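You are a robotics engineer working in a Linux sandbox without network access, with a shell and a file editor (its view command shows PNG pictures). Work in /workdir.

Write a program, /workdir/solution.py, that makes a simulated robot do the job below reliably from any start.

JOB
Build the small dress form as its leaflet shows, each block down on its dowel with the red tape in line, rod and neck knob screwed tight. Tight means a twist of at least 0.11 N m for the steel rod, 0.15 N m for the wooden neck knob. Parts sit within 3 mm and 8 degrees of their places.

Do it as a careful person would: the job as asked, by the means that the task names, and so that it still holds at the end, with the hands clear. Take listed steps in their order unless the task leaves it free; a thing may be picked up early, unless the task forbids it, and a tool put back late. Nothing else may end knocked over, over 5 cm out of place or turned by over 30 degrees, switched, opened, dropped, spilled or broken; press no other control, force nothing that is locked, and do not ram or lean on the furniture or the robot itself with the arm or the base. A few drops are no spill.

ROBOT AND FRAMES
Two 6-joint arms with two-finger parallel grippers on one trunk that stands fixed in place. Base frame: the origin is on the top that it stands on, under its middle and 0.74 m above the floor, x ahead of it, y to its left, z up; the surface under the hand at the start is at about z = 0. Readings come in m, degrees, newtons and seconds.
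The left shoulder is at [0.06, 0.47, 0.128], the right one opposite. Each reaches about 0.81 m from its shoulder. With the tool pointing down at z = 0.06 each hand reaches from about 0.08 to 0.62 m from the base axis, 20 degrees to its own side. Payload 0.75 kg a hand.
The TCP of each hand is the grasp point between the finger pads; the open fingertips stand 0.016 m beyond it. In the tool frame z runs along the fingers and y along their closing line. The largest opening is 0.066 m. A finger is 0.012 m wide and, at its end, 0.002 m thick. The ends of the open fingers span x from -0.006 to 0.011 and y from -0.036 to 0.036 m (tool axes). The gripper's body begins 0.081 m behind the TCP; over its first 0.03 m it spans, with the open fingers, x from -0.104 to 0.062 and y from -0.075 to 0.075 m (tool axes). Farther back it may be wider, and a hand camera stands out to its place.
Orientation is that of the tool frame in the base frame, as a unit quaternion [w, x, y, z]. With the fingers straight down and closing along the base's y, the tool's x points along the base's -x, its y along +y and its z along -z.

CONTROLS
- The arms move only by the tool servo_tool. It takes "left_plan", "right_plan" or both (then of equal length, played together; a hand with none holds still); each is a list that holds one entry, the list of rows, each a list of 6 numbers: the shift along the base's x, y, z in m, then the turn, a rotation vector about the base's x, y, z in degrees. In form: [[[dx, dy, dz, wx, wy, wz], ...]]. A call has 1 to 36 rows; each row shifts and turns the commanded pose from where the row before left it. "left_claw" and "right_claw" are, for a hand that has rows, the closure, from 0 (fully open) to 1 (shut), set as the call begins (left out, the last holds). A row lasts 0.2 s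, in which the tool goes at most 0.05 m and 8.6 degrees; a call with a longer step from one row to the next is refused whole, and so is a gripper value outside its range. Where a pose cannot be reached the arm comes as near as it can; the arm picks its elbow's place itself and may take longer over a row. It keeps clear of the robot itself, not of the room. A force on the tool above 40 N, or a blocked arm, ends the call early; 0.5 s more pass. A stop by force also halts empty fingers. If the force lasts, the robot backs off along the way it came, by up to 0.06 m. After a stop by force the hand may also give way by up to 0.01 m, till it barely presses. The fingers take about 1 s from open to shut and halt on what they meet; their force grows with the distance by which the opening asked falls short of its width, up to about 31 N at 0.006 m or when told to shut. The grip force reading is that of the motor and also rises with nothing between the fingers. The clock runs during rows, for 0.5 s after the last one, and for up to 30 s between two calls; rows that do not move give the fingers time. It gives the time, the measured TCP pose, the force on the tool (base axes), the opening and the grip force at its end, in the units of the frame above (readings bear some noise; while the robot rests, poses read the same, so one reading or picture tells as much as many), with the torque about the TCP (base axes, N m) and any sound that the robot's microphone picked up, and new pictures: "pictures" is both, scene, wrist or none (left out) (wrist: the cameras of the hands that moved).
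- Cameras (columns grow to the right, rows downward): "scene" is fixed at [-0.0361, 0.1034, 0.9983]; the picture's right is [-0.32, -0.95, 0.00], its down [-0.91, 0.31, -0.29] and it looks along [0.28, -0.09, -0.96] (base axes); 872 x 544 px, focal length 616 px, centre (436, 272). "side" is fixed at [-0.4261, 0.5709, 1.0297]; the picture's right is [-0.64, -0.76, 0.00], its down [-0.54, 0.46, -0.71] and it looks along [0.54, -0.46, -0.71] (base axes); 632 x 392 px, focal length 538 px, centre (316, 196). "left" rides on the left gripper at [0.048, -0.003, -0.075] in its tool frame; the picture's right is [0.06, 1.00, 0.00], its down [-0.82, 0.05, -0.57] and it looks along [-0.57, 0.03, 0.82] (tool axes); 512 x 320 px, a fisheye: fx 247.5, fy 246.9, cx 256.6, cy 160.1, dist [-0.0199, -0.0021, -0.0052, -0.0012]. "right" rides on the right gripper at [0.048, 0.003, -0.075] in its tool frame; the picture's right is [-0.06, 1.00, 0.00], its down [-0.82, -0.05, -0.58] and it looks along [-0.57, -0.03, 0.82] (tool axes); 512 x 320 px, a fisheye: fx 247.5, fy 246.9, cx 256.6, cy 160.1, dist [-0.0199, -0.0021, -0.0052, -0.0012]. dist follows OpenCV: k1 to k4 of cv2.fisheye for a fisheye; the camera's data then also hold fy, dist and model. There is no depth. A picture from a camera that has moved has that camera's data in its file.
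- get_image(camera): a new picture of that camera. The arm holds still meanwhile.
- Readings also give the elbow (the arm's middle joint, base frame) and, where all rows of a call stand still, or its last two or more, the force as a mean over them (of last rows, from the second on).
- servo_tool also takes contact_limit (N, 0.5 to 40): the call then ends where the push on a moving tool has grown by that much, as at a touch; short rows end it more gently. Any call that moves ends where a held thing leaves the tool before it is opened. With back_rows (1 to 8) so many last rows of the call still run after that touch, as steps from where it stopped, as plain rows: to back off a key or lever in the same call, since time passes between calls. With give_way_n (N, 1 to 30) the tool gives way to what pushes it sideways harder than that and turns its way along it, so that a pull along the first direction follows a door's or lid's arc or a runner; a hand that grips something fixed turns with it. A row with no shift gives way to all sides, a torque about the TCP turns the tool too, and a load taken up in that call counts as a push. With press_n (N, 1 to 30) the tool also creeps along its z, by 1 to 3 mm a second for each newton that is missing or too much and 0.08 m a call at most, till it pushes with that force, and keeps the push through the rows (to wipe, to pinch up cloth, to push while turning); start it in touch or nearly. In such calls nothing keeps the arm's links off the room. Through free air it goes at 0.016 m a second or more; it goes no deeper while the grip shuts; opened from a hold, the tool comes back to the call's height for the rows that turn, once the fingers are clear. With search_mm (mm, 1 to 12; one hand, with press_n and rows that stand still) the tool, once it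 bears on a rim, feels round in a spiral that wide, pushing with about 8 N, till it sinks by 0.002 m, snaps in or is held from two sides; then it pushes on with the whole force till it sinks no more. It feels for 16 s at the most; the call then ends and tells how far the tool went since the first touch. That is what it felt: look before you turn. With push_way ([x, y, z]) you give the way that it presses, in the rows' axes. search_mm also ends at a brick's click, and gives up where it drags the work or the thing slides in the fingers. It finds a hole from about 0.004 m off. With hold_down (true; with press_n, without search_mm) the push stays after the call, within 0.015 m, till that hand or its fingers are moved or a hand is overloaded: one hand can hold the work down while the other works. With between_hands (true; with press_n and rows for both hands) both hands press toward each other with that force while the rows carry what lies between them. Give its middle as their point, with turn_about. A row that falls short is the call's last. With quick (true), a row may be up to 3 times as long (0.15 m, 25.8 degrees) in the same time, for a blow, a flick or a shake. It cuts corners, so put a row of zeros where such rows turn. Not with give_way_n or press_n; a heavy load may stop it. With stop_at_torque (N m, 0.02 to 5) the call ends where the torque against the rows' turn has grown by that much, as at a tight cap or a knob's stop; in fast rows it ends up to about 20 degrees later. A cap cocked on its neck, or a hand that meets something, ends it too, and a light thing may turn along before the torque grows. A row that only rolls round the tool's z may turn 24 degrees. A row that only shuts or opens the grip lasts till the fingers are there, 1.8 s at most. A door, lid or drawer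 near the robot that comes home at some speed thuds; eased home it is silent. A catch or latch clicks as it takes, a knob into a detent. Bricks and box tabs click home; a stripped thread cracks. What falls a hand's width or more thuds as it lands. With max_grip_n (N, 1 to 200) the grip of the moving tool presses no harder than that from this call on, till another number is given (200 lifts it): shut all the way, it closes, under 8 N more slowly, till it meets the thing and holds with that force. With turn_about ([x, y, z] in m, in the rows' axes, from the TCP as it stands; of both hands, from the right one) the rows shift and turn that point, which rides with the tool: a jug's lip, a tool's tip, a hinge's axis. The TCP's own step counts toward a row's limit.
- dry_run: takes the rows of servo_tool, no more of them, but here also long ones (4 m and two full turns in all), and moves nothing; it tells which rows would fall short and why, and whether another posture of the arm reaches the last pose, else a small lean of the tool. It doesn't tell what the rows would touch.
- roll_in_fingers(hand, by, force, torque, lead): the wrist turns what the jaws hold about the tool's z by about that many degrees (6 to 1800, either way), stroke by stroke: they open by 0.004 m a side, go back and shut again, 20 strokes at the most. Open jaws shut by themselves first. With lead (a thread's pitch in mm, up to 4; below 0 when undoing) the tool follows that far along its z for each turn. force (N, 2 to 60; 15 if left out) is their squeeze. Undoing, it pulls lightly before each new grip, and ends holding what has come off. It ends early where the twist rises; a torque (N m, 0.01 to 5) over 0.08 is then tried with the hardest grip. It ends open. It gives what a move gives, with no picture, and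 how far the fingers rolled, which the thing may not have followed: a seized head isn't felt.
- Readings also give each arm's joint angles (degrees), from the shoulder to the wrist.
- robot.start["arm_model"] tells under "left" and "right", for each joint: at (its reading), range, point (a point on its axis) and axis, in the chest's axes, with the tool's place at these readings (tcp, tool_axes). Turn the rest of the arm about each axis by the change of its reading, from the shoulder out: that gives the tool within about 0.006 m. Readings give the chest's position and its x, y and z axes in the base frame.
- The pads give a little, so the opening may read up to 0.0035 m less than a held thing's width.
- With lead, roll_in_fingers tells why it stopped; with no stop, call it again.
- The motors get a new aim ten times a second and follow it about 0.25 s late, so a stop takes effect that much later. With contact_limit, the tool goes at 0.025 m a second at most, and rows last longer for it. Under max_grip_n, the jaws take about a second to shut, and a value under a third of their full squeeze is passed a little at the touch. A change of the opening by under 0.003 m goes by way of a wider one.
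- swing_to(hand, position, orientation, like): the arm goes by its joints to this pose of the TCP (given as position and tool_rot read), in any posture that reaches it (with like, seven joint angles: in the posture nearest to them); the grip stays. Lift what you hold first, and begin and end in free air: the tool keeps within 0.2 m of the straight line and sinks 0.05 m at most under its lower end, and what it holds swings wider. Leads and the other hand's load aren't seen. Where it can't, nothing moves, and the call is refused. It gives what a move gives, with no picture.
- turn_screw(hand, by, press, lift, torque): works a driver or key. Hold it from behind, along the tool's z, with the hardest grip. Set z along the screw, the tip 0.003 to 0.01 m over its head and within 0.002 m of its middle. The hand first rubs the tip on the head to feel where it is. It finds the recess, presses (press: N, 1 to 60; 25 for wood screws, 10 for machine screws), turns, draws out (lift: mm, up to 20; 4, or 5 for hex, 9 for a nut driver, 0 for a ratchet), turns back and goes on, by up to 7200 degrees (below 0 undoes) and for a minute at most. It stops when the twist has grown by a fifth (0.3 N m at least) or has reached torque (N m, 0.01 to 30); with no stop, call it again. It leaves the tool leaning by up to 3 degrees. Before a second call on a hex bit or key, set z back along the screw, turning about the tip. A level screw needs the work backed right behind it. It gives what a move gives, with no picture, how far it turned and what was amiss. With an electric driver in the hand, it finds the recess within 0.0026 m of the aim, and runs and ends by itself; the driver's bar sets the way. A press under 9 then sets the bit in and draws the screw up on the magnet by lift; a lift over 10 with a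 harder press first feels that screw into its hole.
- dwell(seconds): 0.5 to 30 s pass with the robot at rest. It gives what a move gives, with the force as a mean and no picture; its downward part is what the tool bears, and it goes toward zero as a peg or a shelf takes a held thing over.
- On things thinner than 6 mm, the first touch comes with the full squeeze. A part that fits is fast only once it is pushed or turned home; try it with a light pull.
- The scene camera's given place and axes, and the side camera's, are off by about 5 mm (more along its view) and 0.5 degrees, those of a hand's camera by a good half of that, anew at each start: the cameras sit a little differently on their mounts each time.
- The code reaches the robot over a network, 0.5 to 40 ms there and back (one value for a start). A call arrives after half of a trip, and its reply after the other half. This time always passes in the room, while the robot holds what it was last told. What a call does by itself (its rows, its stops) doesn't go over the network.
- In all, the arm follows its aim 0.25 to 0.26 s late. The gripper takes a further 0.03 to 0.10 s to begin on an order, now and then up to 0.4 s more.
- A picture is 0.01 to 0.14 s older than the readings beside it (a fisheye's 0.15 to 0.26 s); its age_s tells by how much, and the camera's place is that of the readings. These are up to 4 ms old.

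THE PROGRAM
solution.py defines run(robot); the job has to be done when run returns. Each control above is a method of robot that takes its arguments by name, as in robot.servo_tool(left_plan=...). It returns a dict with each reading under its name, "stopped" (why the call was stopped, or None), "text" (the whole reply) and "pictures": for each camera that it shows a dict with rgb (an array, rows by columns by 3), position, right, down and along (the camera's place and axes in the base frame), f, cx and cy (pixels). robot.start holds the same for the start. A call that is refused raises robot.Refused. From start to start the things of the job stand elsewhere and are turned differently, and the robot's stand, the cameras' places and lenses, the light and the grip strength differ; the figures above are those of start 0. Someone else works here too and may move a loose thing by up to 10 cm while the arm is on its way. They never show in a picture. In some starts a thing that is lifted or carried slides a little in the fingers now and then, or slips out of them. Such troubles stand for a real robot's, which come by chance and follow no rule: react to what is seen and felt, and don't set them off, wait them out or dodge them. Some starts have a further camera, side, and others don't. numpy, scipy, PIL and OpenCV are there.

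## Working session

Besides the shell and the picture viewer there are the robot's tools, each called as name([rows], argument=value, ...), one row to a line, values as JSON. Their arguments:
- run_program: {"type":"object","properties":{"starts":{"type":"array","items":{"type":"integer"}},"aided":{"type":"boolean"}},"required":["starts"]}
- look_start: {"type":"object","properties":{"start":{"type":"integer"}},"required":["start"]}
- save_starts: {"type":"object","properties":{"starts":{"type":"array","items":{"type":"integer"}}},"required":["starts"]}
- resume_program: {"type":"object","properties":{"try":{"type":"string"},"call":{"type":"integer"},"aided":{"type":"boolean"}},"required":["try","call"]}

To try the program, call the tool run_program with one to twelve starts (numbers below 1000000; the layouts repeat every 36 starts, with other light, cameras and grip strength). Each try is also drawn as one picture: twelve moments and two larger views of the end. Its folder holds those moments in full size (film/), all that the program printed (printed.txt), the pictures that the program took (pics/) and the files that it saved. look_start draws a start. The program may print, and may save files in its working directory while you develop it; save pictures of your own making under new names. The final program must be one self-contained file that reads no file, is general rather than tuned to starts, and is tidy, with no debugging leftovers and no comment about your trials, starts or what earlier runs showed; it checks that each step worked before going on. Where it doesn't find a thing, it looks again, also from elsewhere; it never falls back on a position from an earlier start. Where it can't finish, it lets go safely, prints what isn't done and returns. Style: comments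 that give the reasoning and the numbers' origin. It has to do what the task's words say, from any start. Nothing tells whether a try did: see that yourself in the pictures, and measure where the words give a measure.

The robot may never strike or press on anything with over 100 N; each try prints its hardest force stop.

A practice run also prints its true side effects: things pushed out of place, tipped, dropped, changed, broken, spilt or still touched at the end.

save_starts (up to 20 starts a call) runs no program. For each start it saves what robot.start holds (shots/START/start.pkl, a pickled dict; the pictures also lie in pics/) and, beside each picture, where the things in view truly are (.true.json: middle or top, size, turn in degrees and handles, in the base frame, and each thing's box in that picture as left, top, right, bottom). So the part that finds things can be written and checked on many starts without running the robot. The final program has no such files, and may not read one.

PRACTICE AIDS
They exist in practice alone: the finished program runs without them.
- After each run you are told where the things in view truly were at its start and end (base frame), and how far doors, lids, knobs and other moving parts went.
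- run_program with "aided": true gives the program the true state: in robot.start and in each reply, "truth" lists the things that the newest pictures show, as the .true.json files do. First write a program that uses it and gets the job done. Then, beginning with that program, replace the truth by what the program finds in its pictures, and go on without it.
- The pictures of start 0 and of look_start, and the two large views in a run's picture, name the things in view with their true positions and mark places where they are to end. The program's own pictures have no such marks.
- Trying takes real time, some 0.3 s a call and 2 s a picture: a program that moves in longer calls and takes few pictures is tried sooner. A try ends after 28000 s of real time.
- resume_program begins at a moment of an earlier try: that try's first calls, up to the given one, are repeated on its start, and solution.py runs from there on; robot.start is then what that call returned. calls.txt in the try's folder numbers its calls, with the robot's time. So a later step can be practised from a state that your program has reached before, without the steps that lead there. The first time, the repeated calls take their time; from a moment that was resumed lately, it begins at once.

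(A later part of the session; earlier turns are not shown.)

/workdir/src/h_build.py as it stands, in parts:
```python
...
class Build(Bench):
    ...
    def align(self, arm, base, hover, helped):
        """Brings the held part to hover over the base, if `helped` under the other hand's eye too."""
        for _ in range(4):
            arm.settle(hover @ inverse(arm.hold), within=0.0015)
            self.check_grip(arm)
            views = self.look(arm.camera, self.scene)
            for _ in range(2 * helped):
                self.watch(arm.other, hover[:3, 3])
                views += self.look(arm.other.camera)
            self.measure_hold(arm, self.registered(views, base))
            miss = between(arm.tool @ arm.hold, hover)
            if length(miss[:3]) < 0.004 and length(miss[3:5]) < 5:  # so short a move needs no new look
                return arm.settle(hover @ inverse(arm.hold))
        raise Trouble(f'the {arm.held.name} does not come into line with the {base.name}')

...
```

```bash
cd /workdir; for s in 9 3; do sed -n '/== tighten/,$p' runs/020_start$s/out.txt | grep "register\|hold\|seated" | awk '/register/{printf "%s ", $0; next}{print $1,$2}' | grep register | sed 's/register//g; s/  */ /g' | cut -c1-150; done; free -m
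```

```text
 right 0.59 [ 1.3 -0.3 2.2] scene 0.0 [0. 0. 0.] hold riser
 right 0.43 [ 0. -0.4 -0.8] scene 0.0 [0. 0. 0.] hold riser
 right 0.76 [ 5.2 -0.5 -3.2] scene 0.59 [ 1.3 -1.4 -0. ] seated riser
 right 0.57 [-0.3 0.6 1. ] scene 0.57 [ 1.4 -1.3 0.4] hold hip
 right 0.54 [ 0.1 -0.6 0.8] scene 0.0 [0. 0. 0.] seated hip
 left 0.37 [ 1.3 -1.7 2.8] scene 0.41 [-0.3 -1. -0. ] hold high
 left 0.54 [ 2.4 -2.7 1. ] scene 0.52 [ 2.5 -1.7 -2.2] seated high
 right 0.48 [-0.1 0.5 1.2] scene 0.57 [-0.2 -1.2 -0. ] hold waist
 right 0.41 [ 1.5 -0.6 2.5] scene 0.42 [-1.8 -0.3 2.7] seated waist
 left 0.59 [ 1.8 -2.1 3. ] scene 0.3 [-0.3 -0.1 -0.1] hold bust
 left 0.73 [ 1.7 -2.2 3.1] scene 0.0 [0. 0. 0.] hold bust
 left 0.62 [-0. -0.1 3.3] scene 0.4 [ 1.5 -2.1 0.1] seated bust
 right 0.5 [-0.2 0.6 1. ] scene 0.26 [-0.3 -0. -0.1] hold shoulder
 right 0.69 [-0.1 0.6 1.5] scene 0.25 [-0.3 -0. -0.1] left 0.71 [ 1.7 -2.2 2.5] left 0.62 [ 1.7 -1.6 2.8] hold shoulder
 right 0.52 [-1. 2. -0.6] scene 0.29 [-0.3 -0.1 -0.1] left 0.73 [ 1.6 -2.2 2.7] left 0.6 [ 1.5 -1.9 1.3] hold shoulder
 right 0.47 [-2.6 2.3 -1.2] scene 0.51 [ 0.2 -1.3 0.2] seated shoulder
 right 0.46 [ 2.4 -0.3 0.7] scene 0.0 [0. 0. 0.] hold neck
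 right 0.62 [1.7 0.3 1.3] scene 0.54 [ 1.1 -0.7 0.4] seated neck
 right 0.63 [ 0.8 -0.1 -0.5] scene 0.4 [ 0.8 -0.6 0.3] left 0.67 [ 2.4 -0.3 1.7] left 0.67 [ 1.7 -0.8 1.6] hold neck
 right 0.38 [-2.6 -0.2 2.6] scene 0.67 [ 0.7 -1.1 0.2] hold riser
 right 0.46 [-2.6 -0. 0.3] scene 0.67 [ 0.7 -1.1 0.2] hold riser
 right 0.33 [-2.6 0.2 0. ] scene 0.67 [ 0.7 -1.1 0.2] hold riser
 right 0.52 [-1.7 0.1 -2.1] scene 0.53 [ 0.7 -1.7 1.2] seated riser
 left 0.43 [-1.3 -1.2 0.2] scene 0.56 [ 0.7 -0.9 0.3] hold hip
 left 0.35 [-0.9 -2. 4.1] scene 0.35 [-2.9 2.5 -1. ] seated hip
 left 0.09 [ 2.7 -1.8 -1.3] scene 0.54 [-0. -0.7 0. ] hold high
 left 0.46 [ 0.2 -2.3 -2.2] scene 0.41 [ 1.7 -3.2 -1.6] seated high
 left 0.53 [-1.7 -1.3 2.4] scene 0.56 [-1.3 -0.3 -0.3] hold waist
 left 0.77 [ 0.2 -0.4 2.5] scene 0.42 [-2.4 -1. 1.8] seated waist
 left 0.64 [-2.2 -1.5 2. ] scene 0.34 [-1.4 -0.3 -0.3] hold bust
 left 0.58 [-1.9 -1.3 1.9] scene 0.32 [-1.5 -0.4 -0.3] right 0.52 [-0.4 0.6 2.3] right 0.58 [-1.1 -1.6 2.9] hold bust
 left 0.6 [-2.6 -1.7 1.2] scene 0.46 [-1.4 -0.3 -0.3] right 0.53 [-0.4 0.8 1.1] right 0.59 [-0.9 -2. 3.2] hold bust
 left 0.3 [ 1.6 -1.3 3.4] scene 0.4 [ 0.8 0.1 -0.1] seated bust
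 left 0.47 [-1. -0.9 2.2] scene 0.22 [-0.3 1.8 -0.2] hold shoulder
 left 0.36 [-3.4 -4.3 4.4] scene 0.47 [ 3.7 -3.1 1.2] seated shoulder
               total        used        free      shared  buff/cache   available
Mem:            3984         322        3570          13         319        3662
Swap:              0           0           0
```

```bash
cd /workdir; ls; wc -l src/*.py tools/*.py; cat src/a_geometry.py src/b_camera.py src/c_arm.py
```

```text
pics
runs
shots
solution.py
src
start0
tools
v
   150 src/a_geometry.py
   218 src/b_camera.py
   242 src/c_arm.py
   135 src/d_parts.py
    91 src/e_sight.py
   213 src/e_spot.py
   107 src/f_plan.py
   310 src/g_bench.py
   216 src/h_build.py
    59 tools/ba.py
    26 tools/cam.py
    15 tools/col.py
    43 tools/design.py
    37 tools/dev.py
    11 tools/driver.py
     9 tools/ed.py
    35 tools/kfit.py
    68 tools/kin.py
    13 tools/last.py
    21 tools/lay.py
    16 tools/mont.py
    95 tools/ph.py
    18 tools/t_base.py
    29 tools/t_cal.py
    14 tools/t_close.py
    25 tools/t_col.py
    19 tools/t_det.py
    14 tools/t_fit.py
    47 tools/t_fric.py
    19 tools/t_map.py
     9 tools/t_mask.py
    51 tools/t_plan.py
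    18 tools/t_rise.py
    60 tools/t_shape.py
    25 tools/t_shape2.py
    38 tools/t_shape3.py
    35 tools/t_stack.py
    14 tools/t_x.py
  2565 total
"""Builds the small dress form: rod into the foot, riser, five blocks, neck piece, neck knob.

The motors' readings are some degrees off, while a bore has to meet the rod within 2 mm. So the
robot first calibrates its arms and cameras from its own pictures. It then finds each part by
fitting the part's outline to several pictures at once, and plans each grasp and path against a
model of what it has found. Each step is looked at afterwards and done again if it did not work.

Lengths are in m, angles in degrees. A pose is a 4 x 4 matrix; most functions take stacks of them.
"""
import contextlib
import copy
import itertools

import cv2
import numpy as np
from scipy.sparse import coo_matrix
from scipy.sparse.csgraph import connected_components
from scipy.spatial.transform import Rotation

X, Y, Z = 0, 1, 2


class Trouble(Exception):
    """A step did not work; the text says what was seen or felt."""


class Hopeless(Exception):
    """Trying again would not help."""


# ---------------------------------------------------------------------------------- geometry

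def turn(axis, degrees):
    angle = np.radians(degrees)
    pose = np.tile(np.eye(4), np.shape(angle) + (1, 1))
    i, j = (axis + 1) % 3, (axis + 2) % 3
    pose[..., i, i] = pose[..., j, j] = np.cos(angle)
    pose[..., j, i] = np.sin(angle)
    pose[..., i, j] = -np.sin(angle)
    return pose


def shift(x=0.0, y=0.0, z=0.0):
    by = np.stack(np.broadcast_arrays(x, y, z), -1)
    pose = np.tile(np.eye(4), by.shape[:-1] + (1, 1))
    pose[..., :3, 3] = by
    return pose


def inverse(pose):
    return np.linalg.inv(pose)


def carry(pose, points):
    """Points (n x 3) given in the pose's own axes, in the outer ones."""
    return points @ np.swapaxes(pose[..., :3, :3], -1, -2) + pose[..., None, :3, 3]


def nudge(pose, step):
    """The pose after a shift and a turn about its own origin, both in the outer axes."""
    step = np.asarray(step, float)
    out = shift(*(pose[:3, 3] + step[..., :3]).T)
    out[..., :3, :3] = Rotation.from_rotvec(step[..., 3:], degrees=True).as_matrix() @ pose[:3, :3]
    return out


def between(first, second):
    """The step that nudges the first pose onto the second."""
    spin = second[..., :3, :3] @ np.swapaxes(first[..., :3, :3], -1, -2)
    return np.concatenate([second[..., :3, 3] - first[..., :3, 3],
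                           Rotation.from_matrix(spin).as_rotvec(degrees=True)], -1)


def length(vectors):
    return np.sqrt(np.einsum('...i,...i->...', vectors, vectors))


def unit(vectors):
    return vectors / (length(vectors)[..., None] + 1e-12)


def crosser(vectors):
    """The matrices that take the cross product with these vectors from the left."""
    return np.cross(np.eye(3), vectors[..., None, :])


def yaw_of(pose):
    return np.degrees(np.arctan2(pose[..., 1, 0], pose[..., 0, 0]))


def lean_of(pose):
    return np.degrees(np.arccos(np.clip(pose[..., 2, 2], -1, 1)))


def wrapped(degrees):
    return (degrees + 180) % 360 - 180


# -------------------------------------------------------------------------------- kinematics

# Link lengths and joint ranges as robot.start["arm_model"] gives them, without its fixed third
# joint. The left arm counts its three rolling joints the other way round.
UPPER_ARM = np.array([0.05955, 0.0, 0.3])
FOREARM, WRIST_TO_TCP = 0.3, 0.19974
JOINT_AXES = (Z, Y, Y, Z, Y, Z)
JOINT_SIGNS = {'left': np.array([-1, 1, 1, -1, 1, -1]), 'right': np.ones(6)}
# A few degrees inside the ranges, and away from the straight elbow (11 degrees) and the straight
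# wrist (0), where the robot's own solver could swing into another posture.
JOINT_LOW = np.array([-170, -90, 23, -165, 14, -168])
JOINT_HIGH = np.array([170, 67, 168, 165, 122, 168])


def link_poses(shoulder, angles):
    """The poses of the six links, each with its origin on its joint's axis, and of the tool."""
    reaches = (shoulder, None, UPPER_ARM, (0, 0, FOREARM), None, None)
    pose, poses = np.eye(4), []
    for k, (axis, reach) in enumerate(zip(JOINT_AXES, reaches)):
        joint = turn(axis, angles[..., k])
        if reach is not None:
            joint[..., :3, 3] = reach
        pose = pose @ joint
        poses.append(pose)
    return poses + [pose @ shift(z=WRIST_TO_TCP)]


def joint_angles(shoulder, tool):
    """Angles that reach the tool's pose with the elbow up and the wrist bent; nan out of reach."""
    wrist = tool[..., :3, 3] - WRIST_TO_TCP * tool[..., :3, 2] - shoulder
    upper, crook = length(UPPER_ARM), np.arctan2(UPPER_ARM[X], UPPER_ARM[Z])
    cosine = (length(wrist) ** 2 - upper ** 2 - FOREARM ** 2) / (2 * upper * FOREARM)
    bend = np.arccos(np.where(np.abs(cosine) <= 1, cosine, np.nan))
    waist = np.arctan2(wrist[..., Y], wrist[..., X])
    lift = (np.arctan2(length(wrist[..., :2]), wrist[..., Z])
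            - np.arctan2(FOREARM * np.sin(bend), upper + FOREARM * cosine))
    rest = turn(Y, -np.degrees(lift + bend)) @ turn(Z, -np.degrees(waist)) @ tool
    return np.degrees(np.stack([
        waist, lift - crook, bend + crook, np.arctan2(rest[..., 1, 2], rest[..., 0, 2]),
        np.arccos(np.clip(rest[..., 2, 2], -1, 1)), np.arctan2(rest[..., 2, 1], -rest[..., 2, 0])], -1))


def joint_room(angles):
    """Degrees to the nearest joint limit; negative where there is no such posture."""
    return np.nan_to_num(np.minimum(angles - JOINT_LOW, JOINT_HIGH - angles).min(-1), nan=-99)


def pointing(heading, tilt):
    """The tool pointing down, then tilted so that the fingers swing out toward the heading."""
    return turn(Z, heading) @ turn(Y, 180 - np.asarray(tilt))


# ----------------------------------------------------------------------------------- cameras

class Camera:
    """A lens, where it is mounted and, for a hand's camera, the arm that carries it."""

    def __init__(self, name, picture, arm=None):
        self.name, self.arm = name, arm
        self.focal = np.array([picture['f'], picture.get('fy', picture['f'])])
        self.centre = np.array([picture['cx'], picture['cy']]) - 0.5  # to pixel indices
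        self.fisheye = picture.get('dist')
        self.size = np.array(picture['rgb'].shape[1::-1])
        pose = shift(*picture['position'])
        axes = np.array([picture['right'], picture['down'], picture['along']]).T
        pose[:3, :3] = Rotation.from_matrix(axes).as_matrix()
        self.given_mount = inverse(arm.tool_at(arm.motors)) @ pose if arm else pose
        self.mount_error = np.zeros(6)

    @property
    def mount(self):
        return nudge(self.given_mount, self.mount_error)

    def _stretch(self, angle):
        k, a2 = self.fisheye, angle * angle
        return 1 + a2 * (k[0] + a2 * (k[1] + a2 * (k[2] + a2 * k[3])))

    def pixels(self, points):
        """Where points in the camera's axes are seen."""
        if self.fisheye is None:
            scale = 1 / np.maximum(points[..., Z], 1e-3)
        else:
            aside = length(points[..., :2]) + 1e-12
            angle = np.arctan2(aside, points[..., Z])
            scale = angle * self._stretch(np.minimum(angle, 1.3)) / aside
        return points[..., :2] * scale[..., None] * self.focal + self.centre

    def rays(self, pixels):
        """Unit rays in the camera's axes."""
        flat = (pixels - self.centre) / self.focal
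        ahead = np.ones(flat.shape[:-1])
        if self.fisheye is not None:
            angle = seen = length(flat) + 1e-12
            for _ in range(8):
                angle = seen / self._stretch(np.minimum(angle, 1.3))
            ahead = seen / np.tan(angle)
        return unit(np.concatenate([flat, ahead[..., None]], -1))


class View:
    """One picture, the motor angles at its moment and the balls that stand for the arms in it."""

    def __init__(self, camera, rgb, screens):
        self.camera, self.rgb, self.screens = camera, rgb, screens
        self.motors = camera.arm.motors if camera.arm else None
        self.jitter = np.zeros(6)  # what the motors' counting steps leave of this pose's error
        self.corners = None
        self.place()

    def place(self):
        """Works the camera's pose out from the calibration as it stands."""
        arm = self.camera.arm
        carrier = arm.tool_at(self.motors + arm.offsets) if arm else np.eye(4)
        self.pose = nudge(carrier @ self.camera.mount, self.jitter)
        self.eye, self.clear_to = self.pose[:3, 3], None

    def pixels(self, points):
        return self.camera.pixels((points - self.eye) @ self.pose[:3, :3])

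    def shows(self, points):
        """Which points are in the picture and not behind an arm."""
        if self.clear_to is None:
            columns, rows = (np.arange(1, size, 3) for size in self.camera.size)
            rays = self.camera.rays(np.stack(np.meshgrid(columns, rows), -1))
            clear_to = np.where(rays[..., Z] > 0.55, 9.0, 0)  # a fisheye's corners are black
            for middle, radius in zip((self.screens[:, :3] - self.eye) @ self.pose[:3, :3], self.screens[:, 3]):
                rim = np.sqrt(max(middle @ middle - (radius + 0.002) ** 2, 0))
                if rim > 0.02:  # nearer than that is only the camera's own housing
                    clear_to[(rays @ middle > rim) & (clear_to > rim)] = rim
            self.clear_to = np.pad(clear_to, 1)
        cell = np.clip(self.pixels(points) / 3 + 1, 0, np.array(self.clear_to.shape[::-1]) - 1).astype(int)
        return length(points - self.eye) + 0.002 < self.clear_to[cell[..., 1], cell[..., 0]]

    def find_corners(self):
        """SIFT features as rays and descriptors; none on the black fingers, which ride along."""
        grey = cv2.cvtColor(self.rgb, cv2.COLOR_RGB2GRAY)
        dark = cv2.morphologyEx(np.uint8(grey < 45), cv2.MORPH_OPEN, np.ones((11, 11)))
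        sift = cv2.SIFT_create(900, contrastThreshold=0.02, enable_precise_upscale=True)
        spots, looks = sift.detectAndCompute(grey, 1 - cv2.dilate(dark, np.ones((15, 15))))
        if looks is None:
            looks = np.zeros((0, 128), np.float32)
        pixels = np.array([spot.pt for spot in spots]).reshape(-1, 2)
        self.corners = self.camera.rays(pixels), np.sqrt(looks / (looks.sum(1, keepdims=True) + 1e-6))


# ------------------------------------------------------------------------------- calibration

# Expected sizes of the errors: the task's figures for the cameras and, for the joints, its
# "2 to 6 degrees" at the hand, most of which arises in the wrist.
JOINT_DOUBT = [1.5, 0.7, 0.7, 4.0, 1.5, 2.0]
HAND_MOUNT_DOUBT = [0.003] * 3 + [0.25] * 3
FIXED_MOUNT_DOUBT = [0.006, 0.006, 0.012] + [0.5] * 3
JITTER_DOUBT = [0.0004] * 3 + [0.07] * 3


def matched_corners(first, second):
    """Index pairs of the features that look alike and agree on one motion of the camera."""
    (rays1, looks1), (rays2, looks2) = first.corners, second.corners
    none = np.zeros((0, 2), int)
    if min(len(rays1), len(rays2)) < 15:
        return none
    unlike = 2 - 2 * looks1 @ looks2.T
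    rows = np.arange(len(rays1))
    best, mutual = unlike.argmin(1), unlike.argmin(0)
    nearest = unlike[rows, best]
    unlike[rows, best] = 4
    clear = (nearest < 0.6 * unlike.min(1)) & (mutual[best] == rows)
    pairs = np.c_[rows, best][clear]
    if len(pairs) < 15:
        return none
    a, b = rays1[pairs[:, 0]], rays2[pairs[:, 1]]
    _, agree = cv2.findEssentialMat(a[:, :2] / a[:, 2:], b[:, :2] / b[:, 2:], np.eye(3),
                                    cv2.RANSAC, 0.99, 0.004, 60)
    return none if agree is None or agree.sum() < 12 else pairs[agree.ravel() > 0]


def sightings(views):
    """Features seen in three views or more, as rows of view number, point number and ray."""
    for view in views:
        if view.corners is None:
            view.find_corners()
    counts = [len(view.corners[0]) for view in views]
    first = np.cumsum([0] + counts)
    links = np.vstack([matched_corners(views[i], views[j]) + first[[i, j]]
                       for i, j in itertools.combinations(range(len(views)), 2)])
    graph = coo_matrix((np.ones(len(links)), links.T), (first[-1], first[-1]))
    point = connected_components(graph, directed=False)[1]
    seen_in = np.repeat(np.arange(len(views)), counts)
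    times = np.bincount(point)
    in_views = np.bincount(np.unique(np.c_[point, seen_in], axis=0)[:, 0])
    keep = ((in_views >= 3) & (in_views >= 0.9 * times))[point]
    rays = np.vstack([view.corners[0] for view in views])
    return seen_in[keep], np.unique(point[keep], return_inverse=True)[1], rays[keep]


def summed(index, values, count):
    """Sums of the values that share an index."""
    picker = coo_matrix((np.ones(len(index)), (index, np.arange(len(index)))), (count, len(index)))
    return (picker @ values.reshape(len(index), -1)).reshape((count,) + values.shape[1:])


def view_levers(views, unknowns):
    """How each view's pose (m, radians) answers to each unknown (m, degrees)."""
    column = {id(values): k for k, (values, _) in enumerate(unknowns)}
    to_radians = np.diag([1, 1, 1] + [np.radians(1)] * 3)
    levers = np.zeros((len(views), 6, len(unknowns), 6))
    for lever, view in zip(levers, views):
        arm, carrier = view.camera.arm, np.eye(3)
        if arm:
            links = link_poses(arm.shoulder, view.motors + arm.offsets)
            carrier = links[-1][:3, :3]
            for k, (link, axis) in enumerate(zip(links, JOINT_AXES)):
                spin = np.radians(link[:3, axis])
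                lever[:, column[id(arm.offsets)], k] = np.r_[np.cross(spin, view.eye - link[:3, 3]), spin]
            lever[:, column[id(view.jitter)]] = to_radians
        lever[:, column[id(view.camera.mount_error)]] = np.kron(np.eye(2), carrier) @ to_radians
    return levers.reshape(6 * len(views), -1)


def calibrate(views):
    """Bundle adjustment of the joints' offsets, the cameras' mounts and the features' places.

    Returns the places of the features that fit."""
    cameras = list(dict.fromkeys(view.camera for view in views))
    unknowns = [(c.mount_error, HAND_MOUNT_DOUBT if c.arm else FIXED_MOUNT_DOUBT) for c in cameras]
    unknowns += [(c.arm.offsets, JOINT_DOUBT) for c in cameras if c.arm]
< truncated lines 374-375 >
...atenate([doubt for _, doubt in unknowns]) ** -2.0
    seen_in, point, own_rays = sightings(views)
    if len(point) < 300:
        raise Trouble('the pictures share too few features to calibrate the arms')
    n, m = len(views), point.max() + 1
    focal = np.array([view.camera.focal[0] for view in views])[seen_in]
    places = None
    # The tolerance (pixels) shrinks from that of the raw readings to that of the features.
    for tolerance in [30] * 3 + [10] * 3 + [3] * 4 + [1] * 5 + [0.6] * 5:
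        poses = np.array([view.pose for view in views])[seen_in]
        eyes, rays = poses[:, :3, 3], np.einsum('nij,nj->ni', poses[:, :3, :3], own_rays)
        if places is None:
            across = np.eye(3) * 1.001 - rays[:, :, None] * rays[:, None]
            near = across @ (eyes + 0.4 * rays)[..., None]
            places = np.linalg.solve(summed(point, across, m), summed(point, near, m))[..., 0]
        toward, distance = unit(places[point] - eyes), length(places[point] - eyes)
        miss = length(toward - rays) * focal
        weight = focal / np.hypot(tolerance, miss)
        error = (toward - rays) * weight[:, None]
        by_place = (np.eye(3) - toward[:, :, None] * toward[:, None]) * (weight / distance)[:, None, None]
        by_pose = np.concatenate([-by_place, crosser(rays) * weight[:, None, None]], 2)
        # The places are eliminated first (Schur complement), which leaves a small system.
        give = np.linalg.inv(summed(point, by_place.mT @ by_place, m) + 100 * np.eye(3))
        place_pull = summed(point, by_place.mT @ error[..., None], m)
        coupling = summed(point * n + seen_in, by_place.mT @ by_pose, m * n)
        coupling = coupling.reshape(m, n, 3, 6).transpose(0, 2, 1, 3).reshape(m, 3, 6 * n)
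        passed = (give @ coupling).reshape(3 * m, 6 * n)
        stiffness = np.einsum('ab,aij->aibj', np.eye(n), summed(seen_in, by_pose.mT @ by_pose, n))
        stiffness = stiffness.reshape(6 * n, 6 * n) - coupling.reshape(3 * m, 6 * n).T @ passed
        pull = summed(seen_in, by_pose.mT @ error[..., None], n).ravel() - passed.T @ place_pull.ravel()
        levers = view_levers(views, unknowns)
        now = np.concatenate([values for values, _ in unknowns])
        step = -np.linalg.solve(levers.T @ stiffness @ levers + np.diag(trust), levers.T @ pull + trust * now)
        places = places - (give @ place_pull)[..., 0] - (passed @ (levers @ step)).reshape(m, 3)
        for (values, _), change in zip(unknowns, step.reshape(-1, 6)):
            values += change
        for view in views:
            view.place()
    if np.median(miss) > 1:
        raise Trouble('the pictures do not agree on a calibration of the arms')
    return places[np.bincount(point, miss < 1) >= 3]


# ---------------------------------------------------------------------------------- the arms

FULL_OPENING = 0.066
# Degrees by which each joint trails its aim through friction; a little less than it really does,
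# so that repeated corrections close in from one side.
FRICTION_LAG = np.array([0.2, 0.4, 0.4, 0.15, 0.13, 0.15])
# The arm's weight as masses at the elbow, wrist and fingers, and the degrees by which each joint gives
# per metre of their leverage; fitted to aims and readings at rest, which they match to 0.2 degrees.
MASSES, SOFTNESS = np.array([2.6, 0.9, 1.0]), np.array([0, 0.85, 0.8, 2.4, 3.1, 0])

# The hand as balls (x, y, z, radius) in the tool's axes, after the task's spans: the slide bar,
# the hand camera, the bracket on the side opposite to it, and the motors up to the wrist.
PALM_BALLS = np.array(
    [(x, y, -0.097, 0.019) for x in (-0.014, 0.018) for y in np.linspace(-0.06, 0.06, 5)]
    + [(0.052, 0, -0.083, 0.012)]
    + [(x, y, z, 0.016) for x, z in ((-0.094, -0.109), (-0.075, -0.12)) for y in (-0.011, 0.011)]
    + [(-0.085, 0, -0.137, 0.028), (-0.045, 0, -0.14, 0.026),
       (0, 0, -0.135, 0.033), (0, 0, -0.168, 0.04), (0, 0, -0.2, 0.04)])


def hand_balls(opening):
    """The fingers are wedges, 10 mm wide at the tip, that widen and thicken toward the palm."""
    back = np.array([0.002, 0.008, 0.016, 0.026, 0.039, 0.055, 0.073])
    radius = 0.0022 + 0.135 * back
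    edges = (-0.002 - 0.19 * back + radius, 0.008 + 0.28 * back - radius)
    finger = np.vstack([np.c_[x, radius, 0.016 - back, radius] for x in edges]
                       + [(0.013, 0.016, -0.045, 0.009), (0.022, 0.018, -0.059, 0.011)])
    finger[:, Y] += opening / 2
    return np.vstack([finger, finger * (1, -1, 1, 1), PALM_BALLS])


class Solid:
    """An obstacle: a box whose upright edges may be rounded, up to a full cylinder."""

    def __init__(self, pose, size, rounding=0.0):
        self.into, self.half, self.rounding = inverse(pose), np.array(size) / 2, rounding

    def distance(self, points):
        out = np.abs(points @ self.into[:3, :3].T + self.into[:3, 3]) - self.half
        x, y, z = out[..., X] + self.rounding, out[..., Y] + self.rounding, out[..., Z]
        flat = np.hypot(x.clip(0), y.clip(0)) + np.maximum(x, y).clip(None, 0) - self.rounding
        return np.hypot(flat.clip(0), z.clip(0)) + np.maximum(flat, z).clip(None, 0)


def gap(balls, solids):
    """The least distance between a set of balls (or each of a stack of sets) and the solids."""
    return np.min([(s.distance(balls[..., :3]) - balls[..., 3]).min(-1) for s in solids], 0)


def gap_between(balls, others):
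    square = ((balls[..., :3] ** 2).sum(-1)[..., None] + (others[:, :3] ** 2).sum(-1)
              - 2 * balls[..., :3] @ others[:, :3].T)
    return (np.sqrt(square.clip(0)) - balls[..., 3:] - others[:, 3]).min((-1, -2))


def carry_balls(pose, balls):
    middles = carry(pose, balls[:, :3])
    return np.concatenate([middles, np.broadcast_to(balls[:, 3:], middles.shape[:-1] + (1,))], -1)


class Arm:
    """One arm. Its poses and angles are the true ones, the motors' plus the calibrated offsets."""

    def __init__(self, robot, hand):
        self.robot, self.hand = robot, hand
        self.shoulder = np.round(np.add(robot.start['arm_model'][hand]['point'][1],
                                        robot.start['chest position']), 3)
        self.offsets = np.zeros(6)
        self.other = None
        self.held, self.hold = None, None  # the part in the fingers and its pose in the tool's axes
        self.read(robot.start)
        self.forget_aim()
        self.camera = Camera(hand, robot.start['pictures'][hand], self)

    def read(self, reply):
        angles = np.delete(reply[self.hand + '_joint angles'], 2) * JOINT_SIGNS[self.hand]
        # The angles come rounded to 0.1 degrees; the position, given to 0.1 mm, refines them.
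        places = self.tool_at(angles + np.r_[np.zeros((1, 6)), 0.01 * np.eye(6)])[:, :3, 3]
        lever = (places[1:] - places[0]) / 0.01
        miss = reply[self.hand + '_position'] - places[0]
        self.motors = angles + lever @ np.linalg.solve(lever.T @ lever + 1e-5 * np.eye(3), miss)
        self.opening = reply[self.hand + '_grip_width']
        self.twist = reply[self.hand + '_moment'][Z]

    def forget_aim(self):
        """The robot has set its aim anew, as it does after a stop, to about where the tool is."""
        self.aim, self.bias = self.tool_at(self.motors - self.sag(self.motors)), np.zeros(6)

    def sag(self, angles):
        links = link_poses(self.shoulder, angles[..., None, :] + 0.01 * np.eye(7, 6))
        energy = np.stack([pose[..., Z, 3] for pose in (links[2], links[3], links[6] @ shift(0.022))], -1) @ MASSES
        return SOFTNESS * (energy[..., 6:] - energy[..., :6]) / np.radians(0.01)

    def tool_at(self, angles):
        return link_poses(self.shoulder, angles)[-1]

    def angles_for(self, tool):
        return joint_angles(self.shoulder, tool)

    @property
    def angles(self):
        return self.motors + self.offsets

    @property
    def tool(self):
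        return self.tool_at(self.angles)

    def balls(self, angles=None, opening=None, laden=True):
        links = link_poses(self.shoulder, self.angles if angles is None else angles)
        hand = hand_balls(self.opening if opening is None else opening)
        if laden and self.held:
            hand = np.vstack([hand, carry_balls(self.hold, self.held.shape.balls)])
        forearm = np.array([(0, 0, z, 0.04) for z in np.linspace(0, 0.27, 8)])
        upper_arm = np.array([(0, 0, z, 0.045) for z in np.linspace(0.15, 0.29, 4)])
        return np.concatenate([carry_balls(links[-1], hand), carry_balls(links[2], forearm),
                               carry_balls(links[1], upper_arm)], -2)

    def call(self, control, **arguments):
        reply = getattr(self.robot, control)(**arguments)
        self.read(reply)
        self.other.read(reply)
        return reply

    def send(self, aims, **options):
        """Plays the aims as rows, split where they would be too long. A call that ends early raises Trouble."""
        starts = np.concatenate([[self.aim], aims[:-1]])
        steps = between(starts, aims)
        rolls = np.abs((steps[:, 3:] * starts[:, :3, Z]).sum(1)) > length(steps[:, 3:]) - 1e-6
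        counts = np.maximum(length(steps[:, :3]) / 0.048, length(steps[:, 3:]) / np.where(rolls, 23, 8.4))
        aims = np.concatenate([nudge(start, np.linspace(0, 1, int(count) + 2)[1:, None] * step)
                               for start, step, count in zip(starts, steps, counts)])
        for k in range(0, len(aims), 36):
            poses = np.concatenate([[self.aim], aims[k:k + 36]])
            rows = between(poses[:-1], poses[1:]).tolist()
            reply = self.call('servo_tool', **{self.hand + '_plan': [rows]}, **options)
            self.aim = poses[-1]
            if reply['stopped'] or 'out of reach' in reply['text']:
                self.forget_aim()
                raise Trouble(f"the {self.hand} arm stopped: {reply['stopped'] or 'out of reach'}")

    def follow(self, path, learn=True):
        """Goes through the angles, one row each, aiming ahead of each joint by its sag and friction lag.

        In free air, what is left of the error (the sag under a load, mostly) is learnt."""
        steps = np.diff(np.vstack([self.angles, path]), axis=0)
        ahead = FRICTION_LAG * np.clip(steps / 0.08, -1, 1)
        self.send(self.tool_at(path - self.offsets - self.sag(path) + self.bias + ahead))
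        if learn:
            self.bias = np.clip(self.bias + 0.6 * np.clip(path[-1] - self.angles, -1, 1), -3, 3)

    def travel(self, corners, pace=0.028, learn=True):
        """Along straight lines of joint angles, at most `pace` a row, easing in and out."""
        corners = np.vstack([self.angles, corners])
        path = np.vstack([corners[:1]] + [np.linspace(a, b, 9)[1:] for a, b in zip(corners, corners[1:])])
        tools = self.tool_at(path)
        steps = between(tools[:-1], tools[1:])
        effort = np.max([length(steps[:, :3]) / pace, length(steps[:, 3:]) / 6.5,
                         np.abs(np.diff(path, axis=0)).max(1) / 9], 0)
        effort = np.r_[0, np.cumsum(effort + 1e-9)]
        rows = int(effort[-1]) + (2 if effort[-1] > 0.5 else 1)
        share = np.ones(rows)
        share[[0, -1]] = 0.5
        at = np.cumsum(share) / share.sum() * effort[-1]
        self.follow(np.stack([np.interp(at, effort, joint) for joint in path.T], -1), learn)

    def line(self, tool, pace=0.012, learn=True, start=None):
        """Moves the tool straight to the pose, along the line from `start` if that is given."""
        start = self.tool if start is None else start
        step = between(start, tool)
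        count = int(length(step[:3]) / 0.008 + length(step[3:]) / 4) + 1
        path = self.angles_for(nudge(start, np.linspace(0, 1, count + 1)[1:, None] * step))
        if joint_room(path).min() < -3:
            raise Trouble(f'the {self.hand} arm cannot reach along that line')
        self.travel(path, pace, learn)

    def settle(self, tool, within=0.0006):
        """Closes in on a pose in free air; what counts is the underside of a held part."""
        spot = self.hold if self.held else np.eye(4)
        for attempt in range(10):
            miss = between(self.tool @ spot, tool @ spot)
            print('        settle', miss * MM) if attempt > 3 else None  #DEV
            if length(miss[:3] * (1, 1, 0.5)) < within * (1 + attempt / 6) and length(miss[3:]) < 0.7:
                return
            self.line(tool)

    def relax(self):
        """Stops pushing on whatever holds the hand back."""
        self.follow(self.angles[None], learn=False)

    def roll(self, to, pace=22, **options):
        """Turns the last joint alone, to that angle; clockwise, seen from the wrist, if it grows."""
        by = to - self.angles[5]
        self.send(self.aim @ turn(Z, np.linspace(0, by, int(abs(by) / pace) + 2)[1:]), **options)

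    def grip(self, opening):
        closure = float(np.clip(1 - opening / FULL_OPENING, 0, 1))
        self.send(np.array([self.aim] * 5), **{self.hand + '_claw': closure})


def find_route(start, goal, detours, room):
    """Corners of a path of joint angles that keeps 20 mm clear: straight, or by the first free one
    of the detours, or else as RRT-Connect finds it.

    room(angles) gives the clearance. Near its ends the path may be as tight as they are."""
    tight = room(np.array([start, goal])) - 0.002

    def free(a, b):
        path = np.linspace(a, b, int(np.abs(b - a).max() / 1.5) + 2)
        away = np.abs(path[:, None] - [start, goal]).max(-1)
        return (room(path) >= np.minimum(0.02, (tight + 0.0004 * away).min(-1))).all()

    for detour in [[]] + detours:
        corners = [start, *detour, goal]
        if all(free(a, b) for a, b in zip(corners, corners[1:])):
            return corners[1:]
    dice = np.random.default_rng(0)
    low = np.maximum(JOINT_LOW, np.minimum(start, goal) - 45)
    high = np.minimum(JOINT_HIGH, np.maximum(start, goal) + 45)
    trees = [[[start]], [[goal]]]  # each node is the whole branch that leads to it

    def nearest(tree, angles):
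        return tree[np.argmin(length((np.array([b[-1] for b in tree]) - angles) * [3, 3, 2, 1, 1, 0.5]))]

    for k in range(1500):
        target = dice.uniform(low, high)
        branch = nearest(trees[k % 2], target)
        node = branch[-1] + (target - branch[-1]) * min(1, dice.uniform(5, 40) / length(target - branch[-1]))
        if not free(branch[-1], node):
            continue
        trees[k % 2].append(branch + [node])
        facing = nearest(trees[1 - k % 2], node)
        if free(node, facing[-1]):
            path = (branch + [node] + facing[::-1])[::-1 if k % 2 else 1]
            for _ in range(40):
                i, j = np.sort(dice.choice(len(path) - 1, 2, replace=False))
                a, b = (path[c] + dice.random() * (path[c + 1] - path[c]) for c in (i, j))
                if free(a, b):
                    path[i + 1:j + 1] = [a, b]
            return path[1:]
    raise Trouble('there is no free path for the arm')
```

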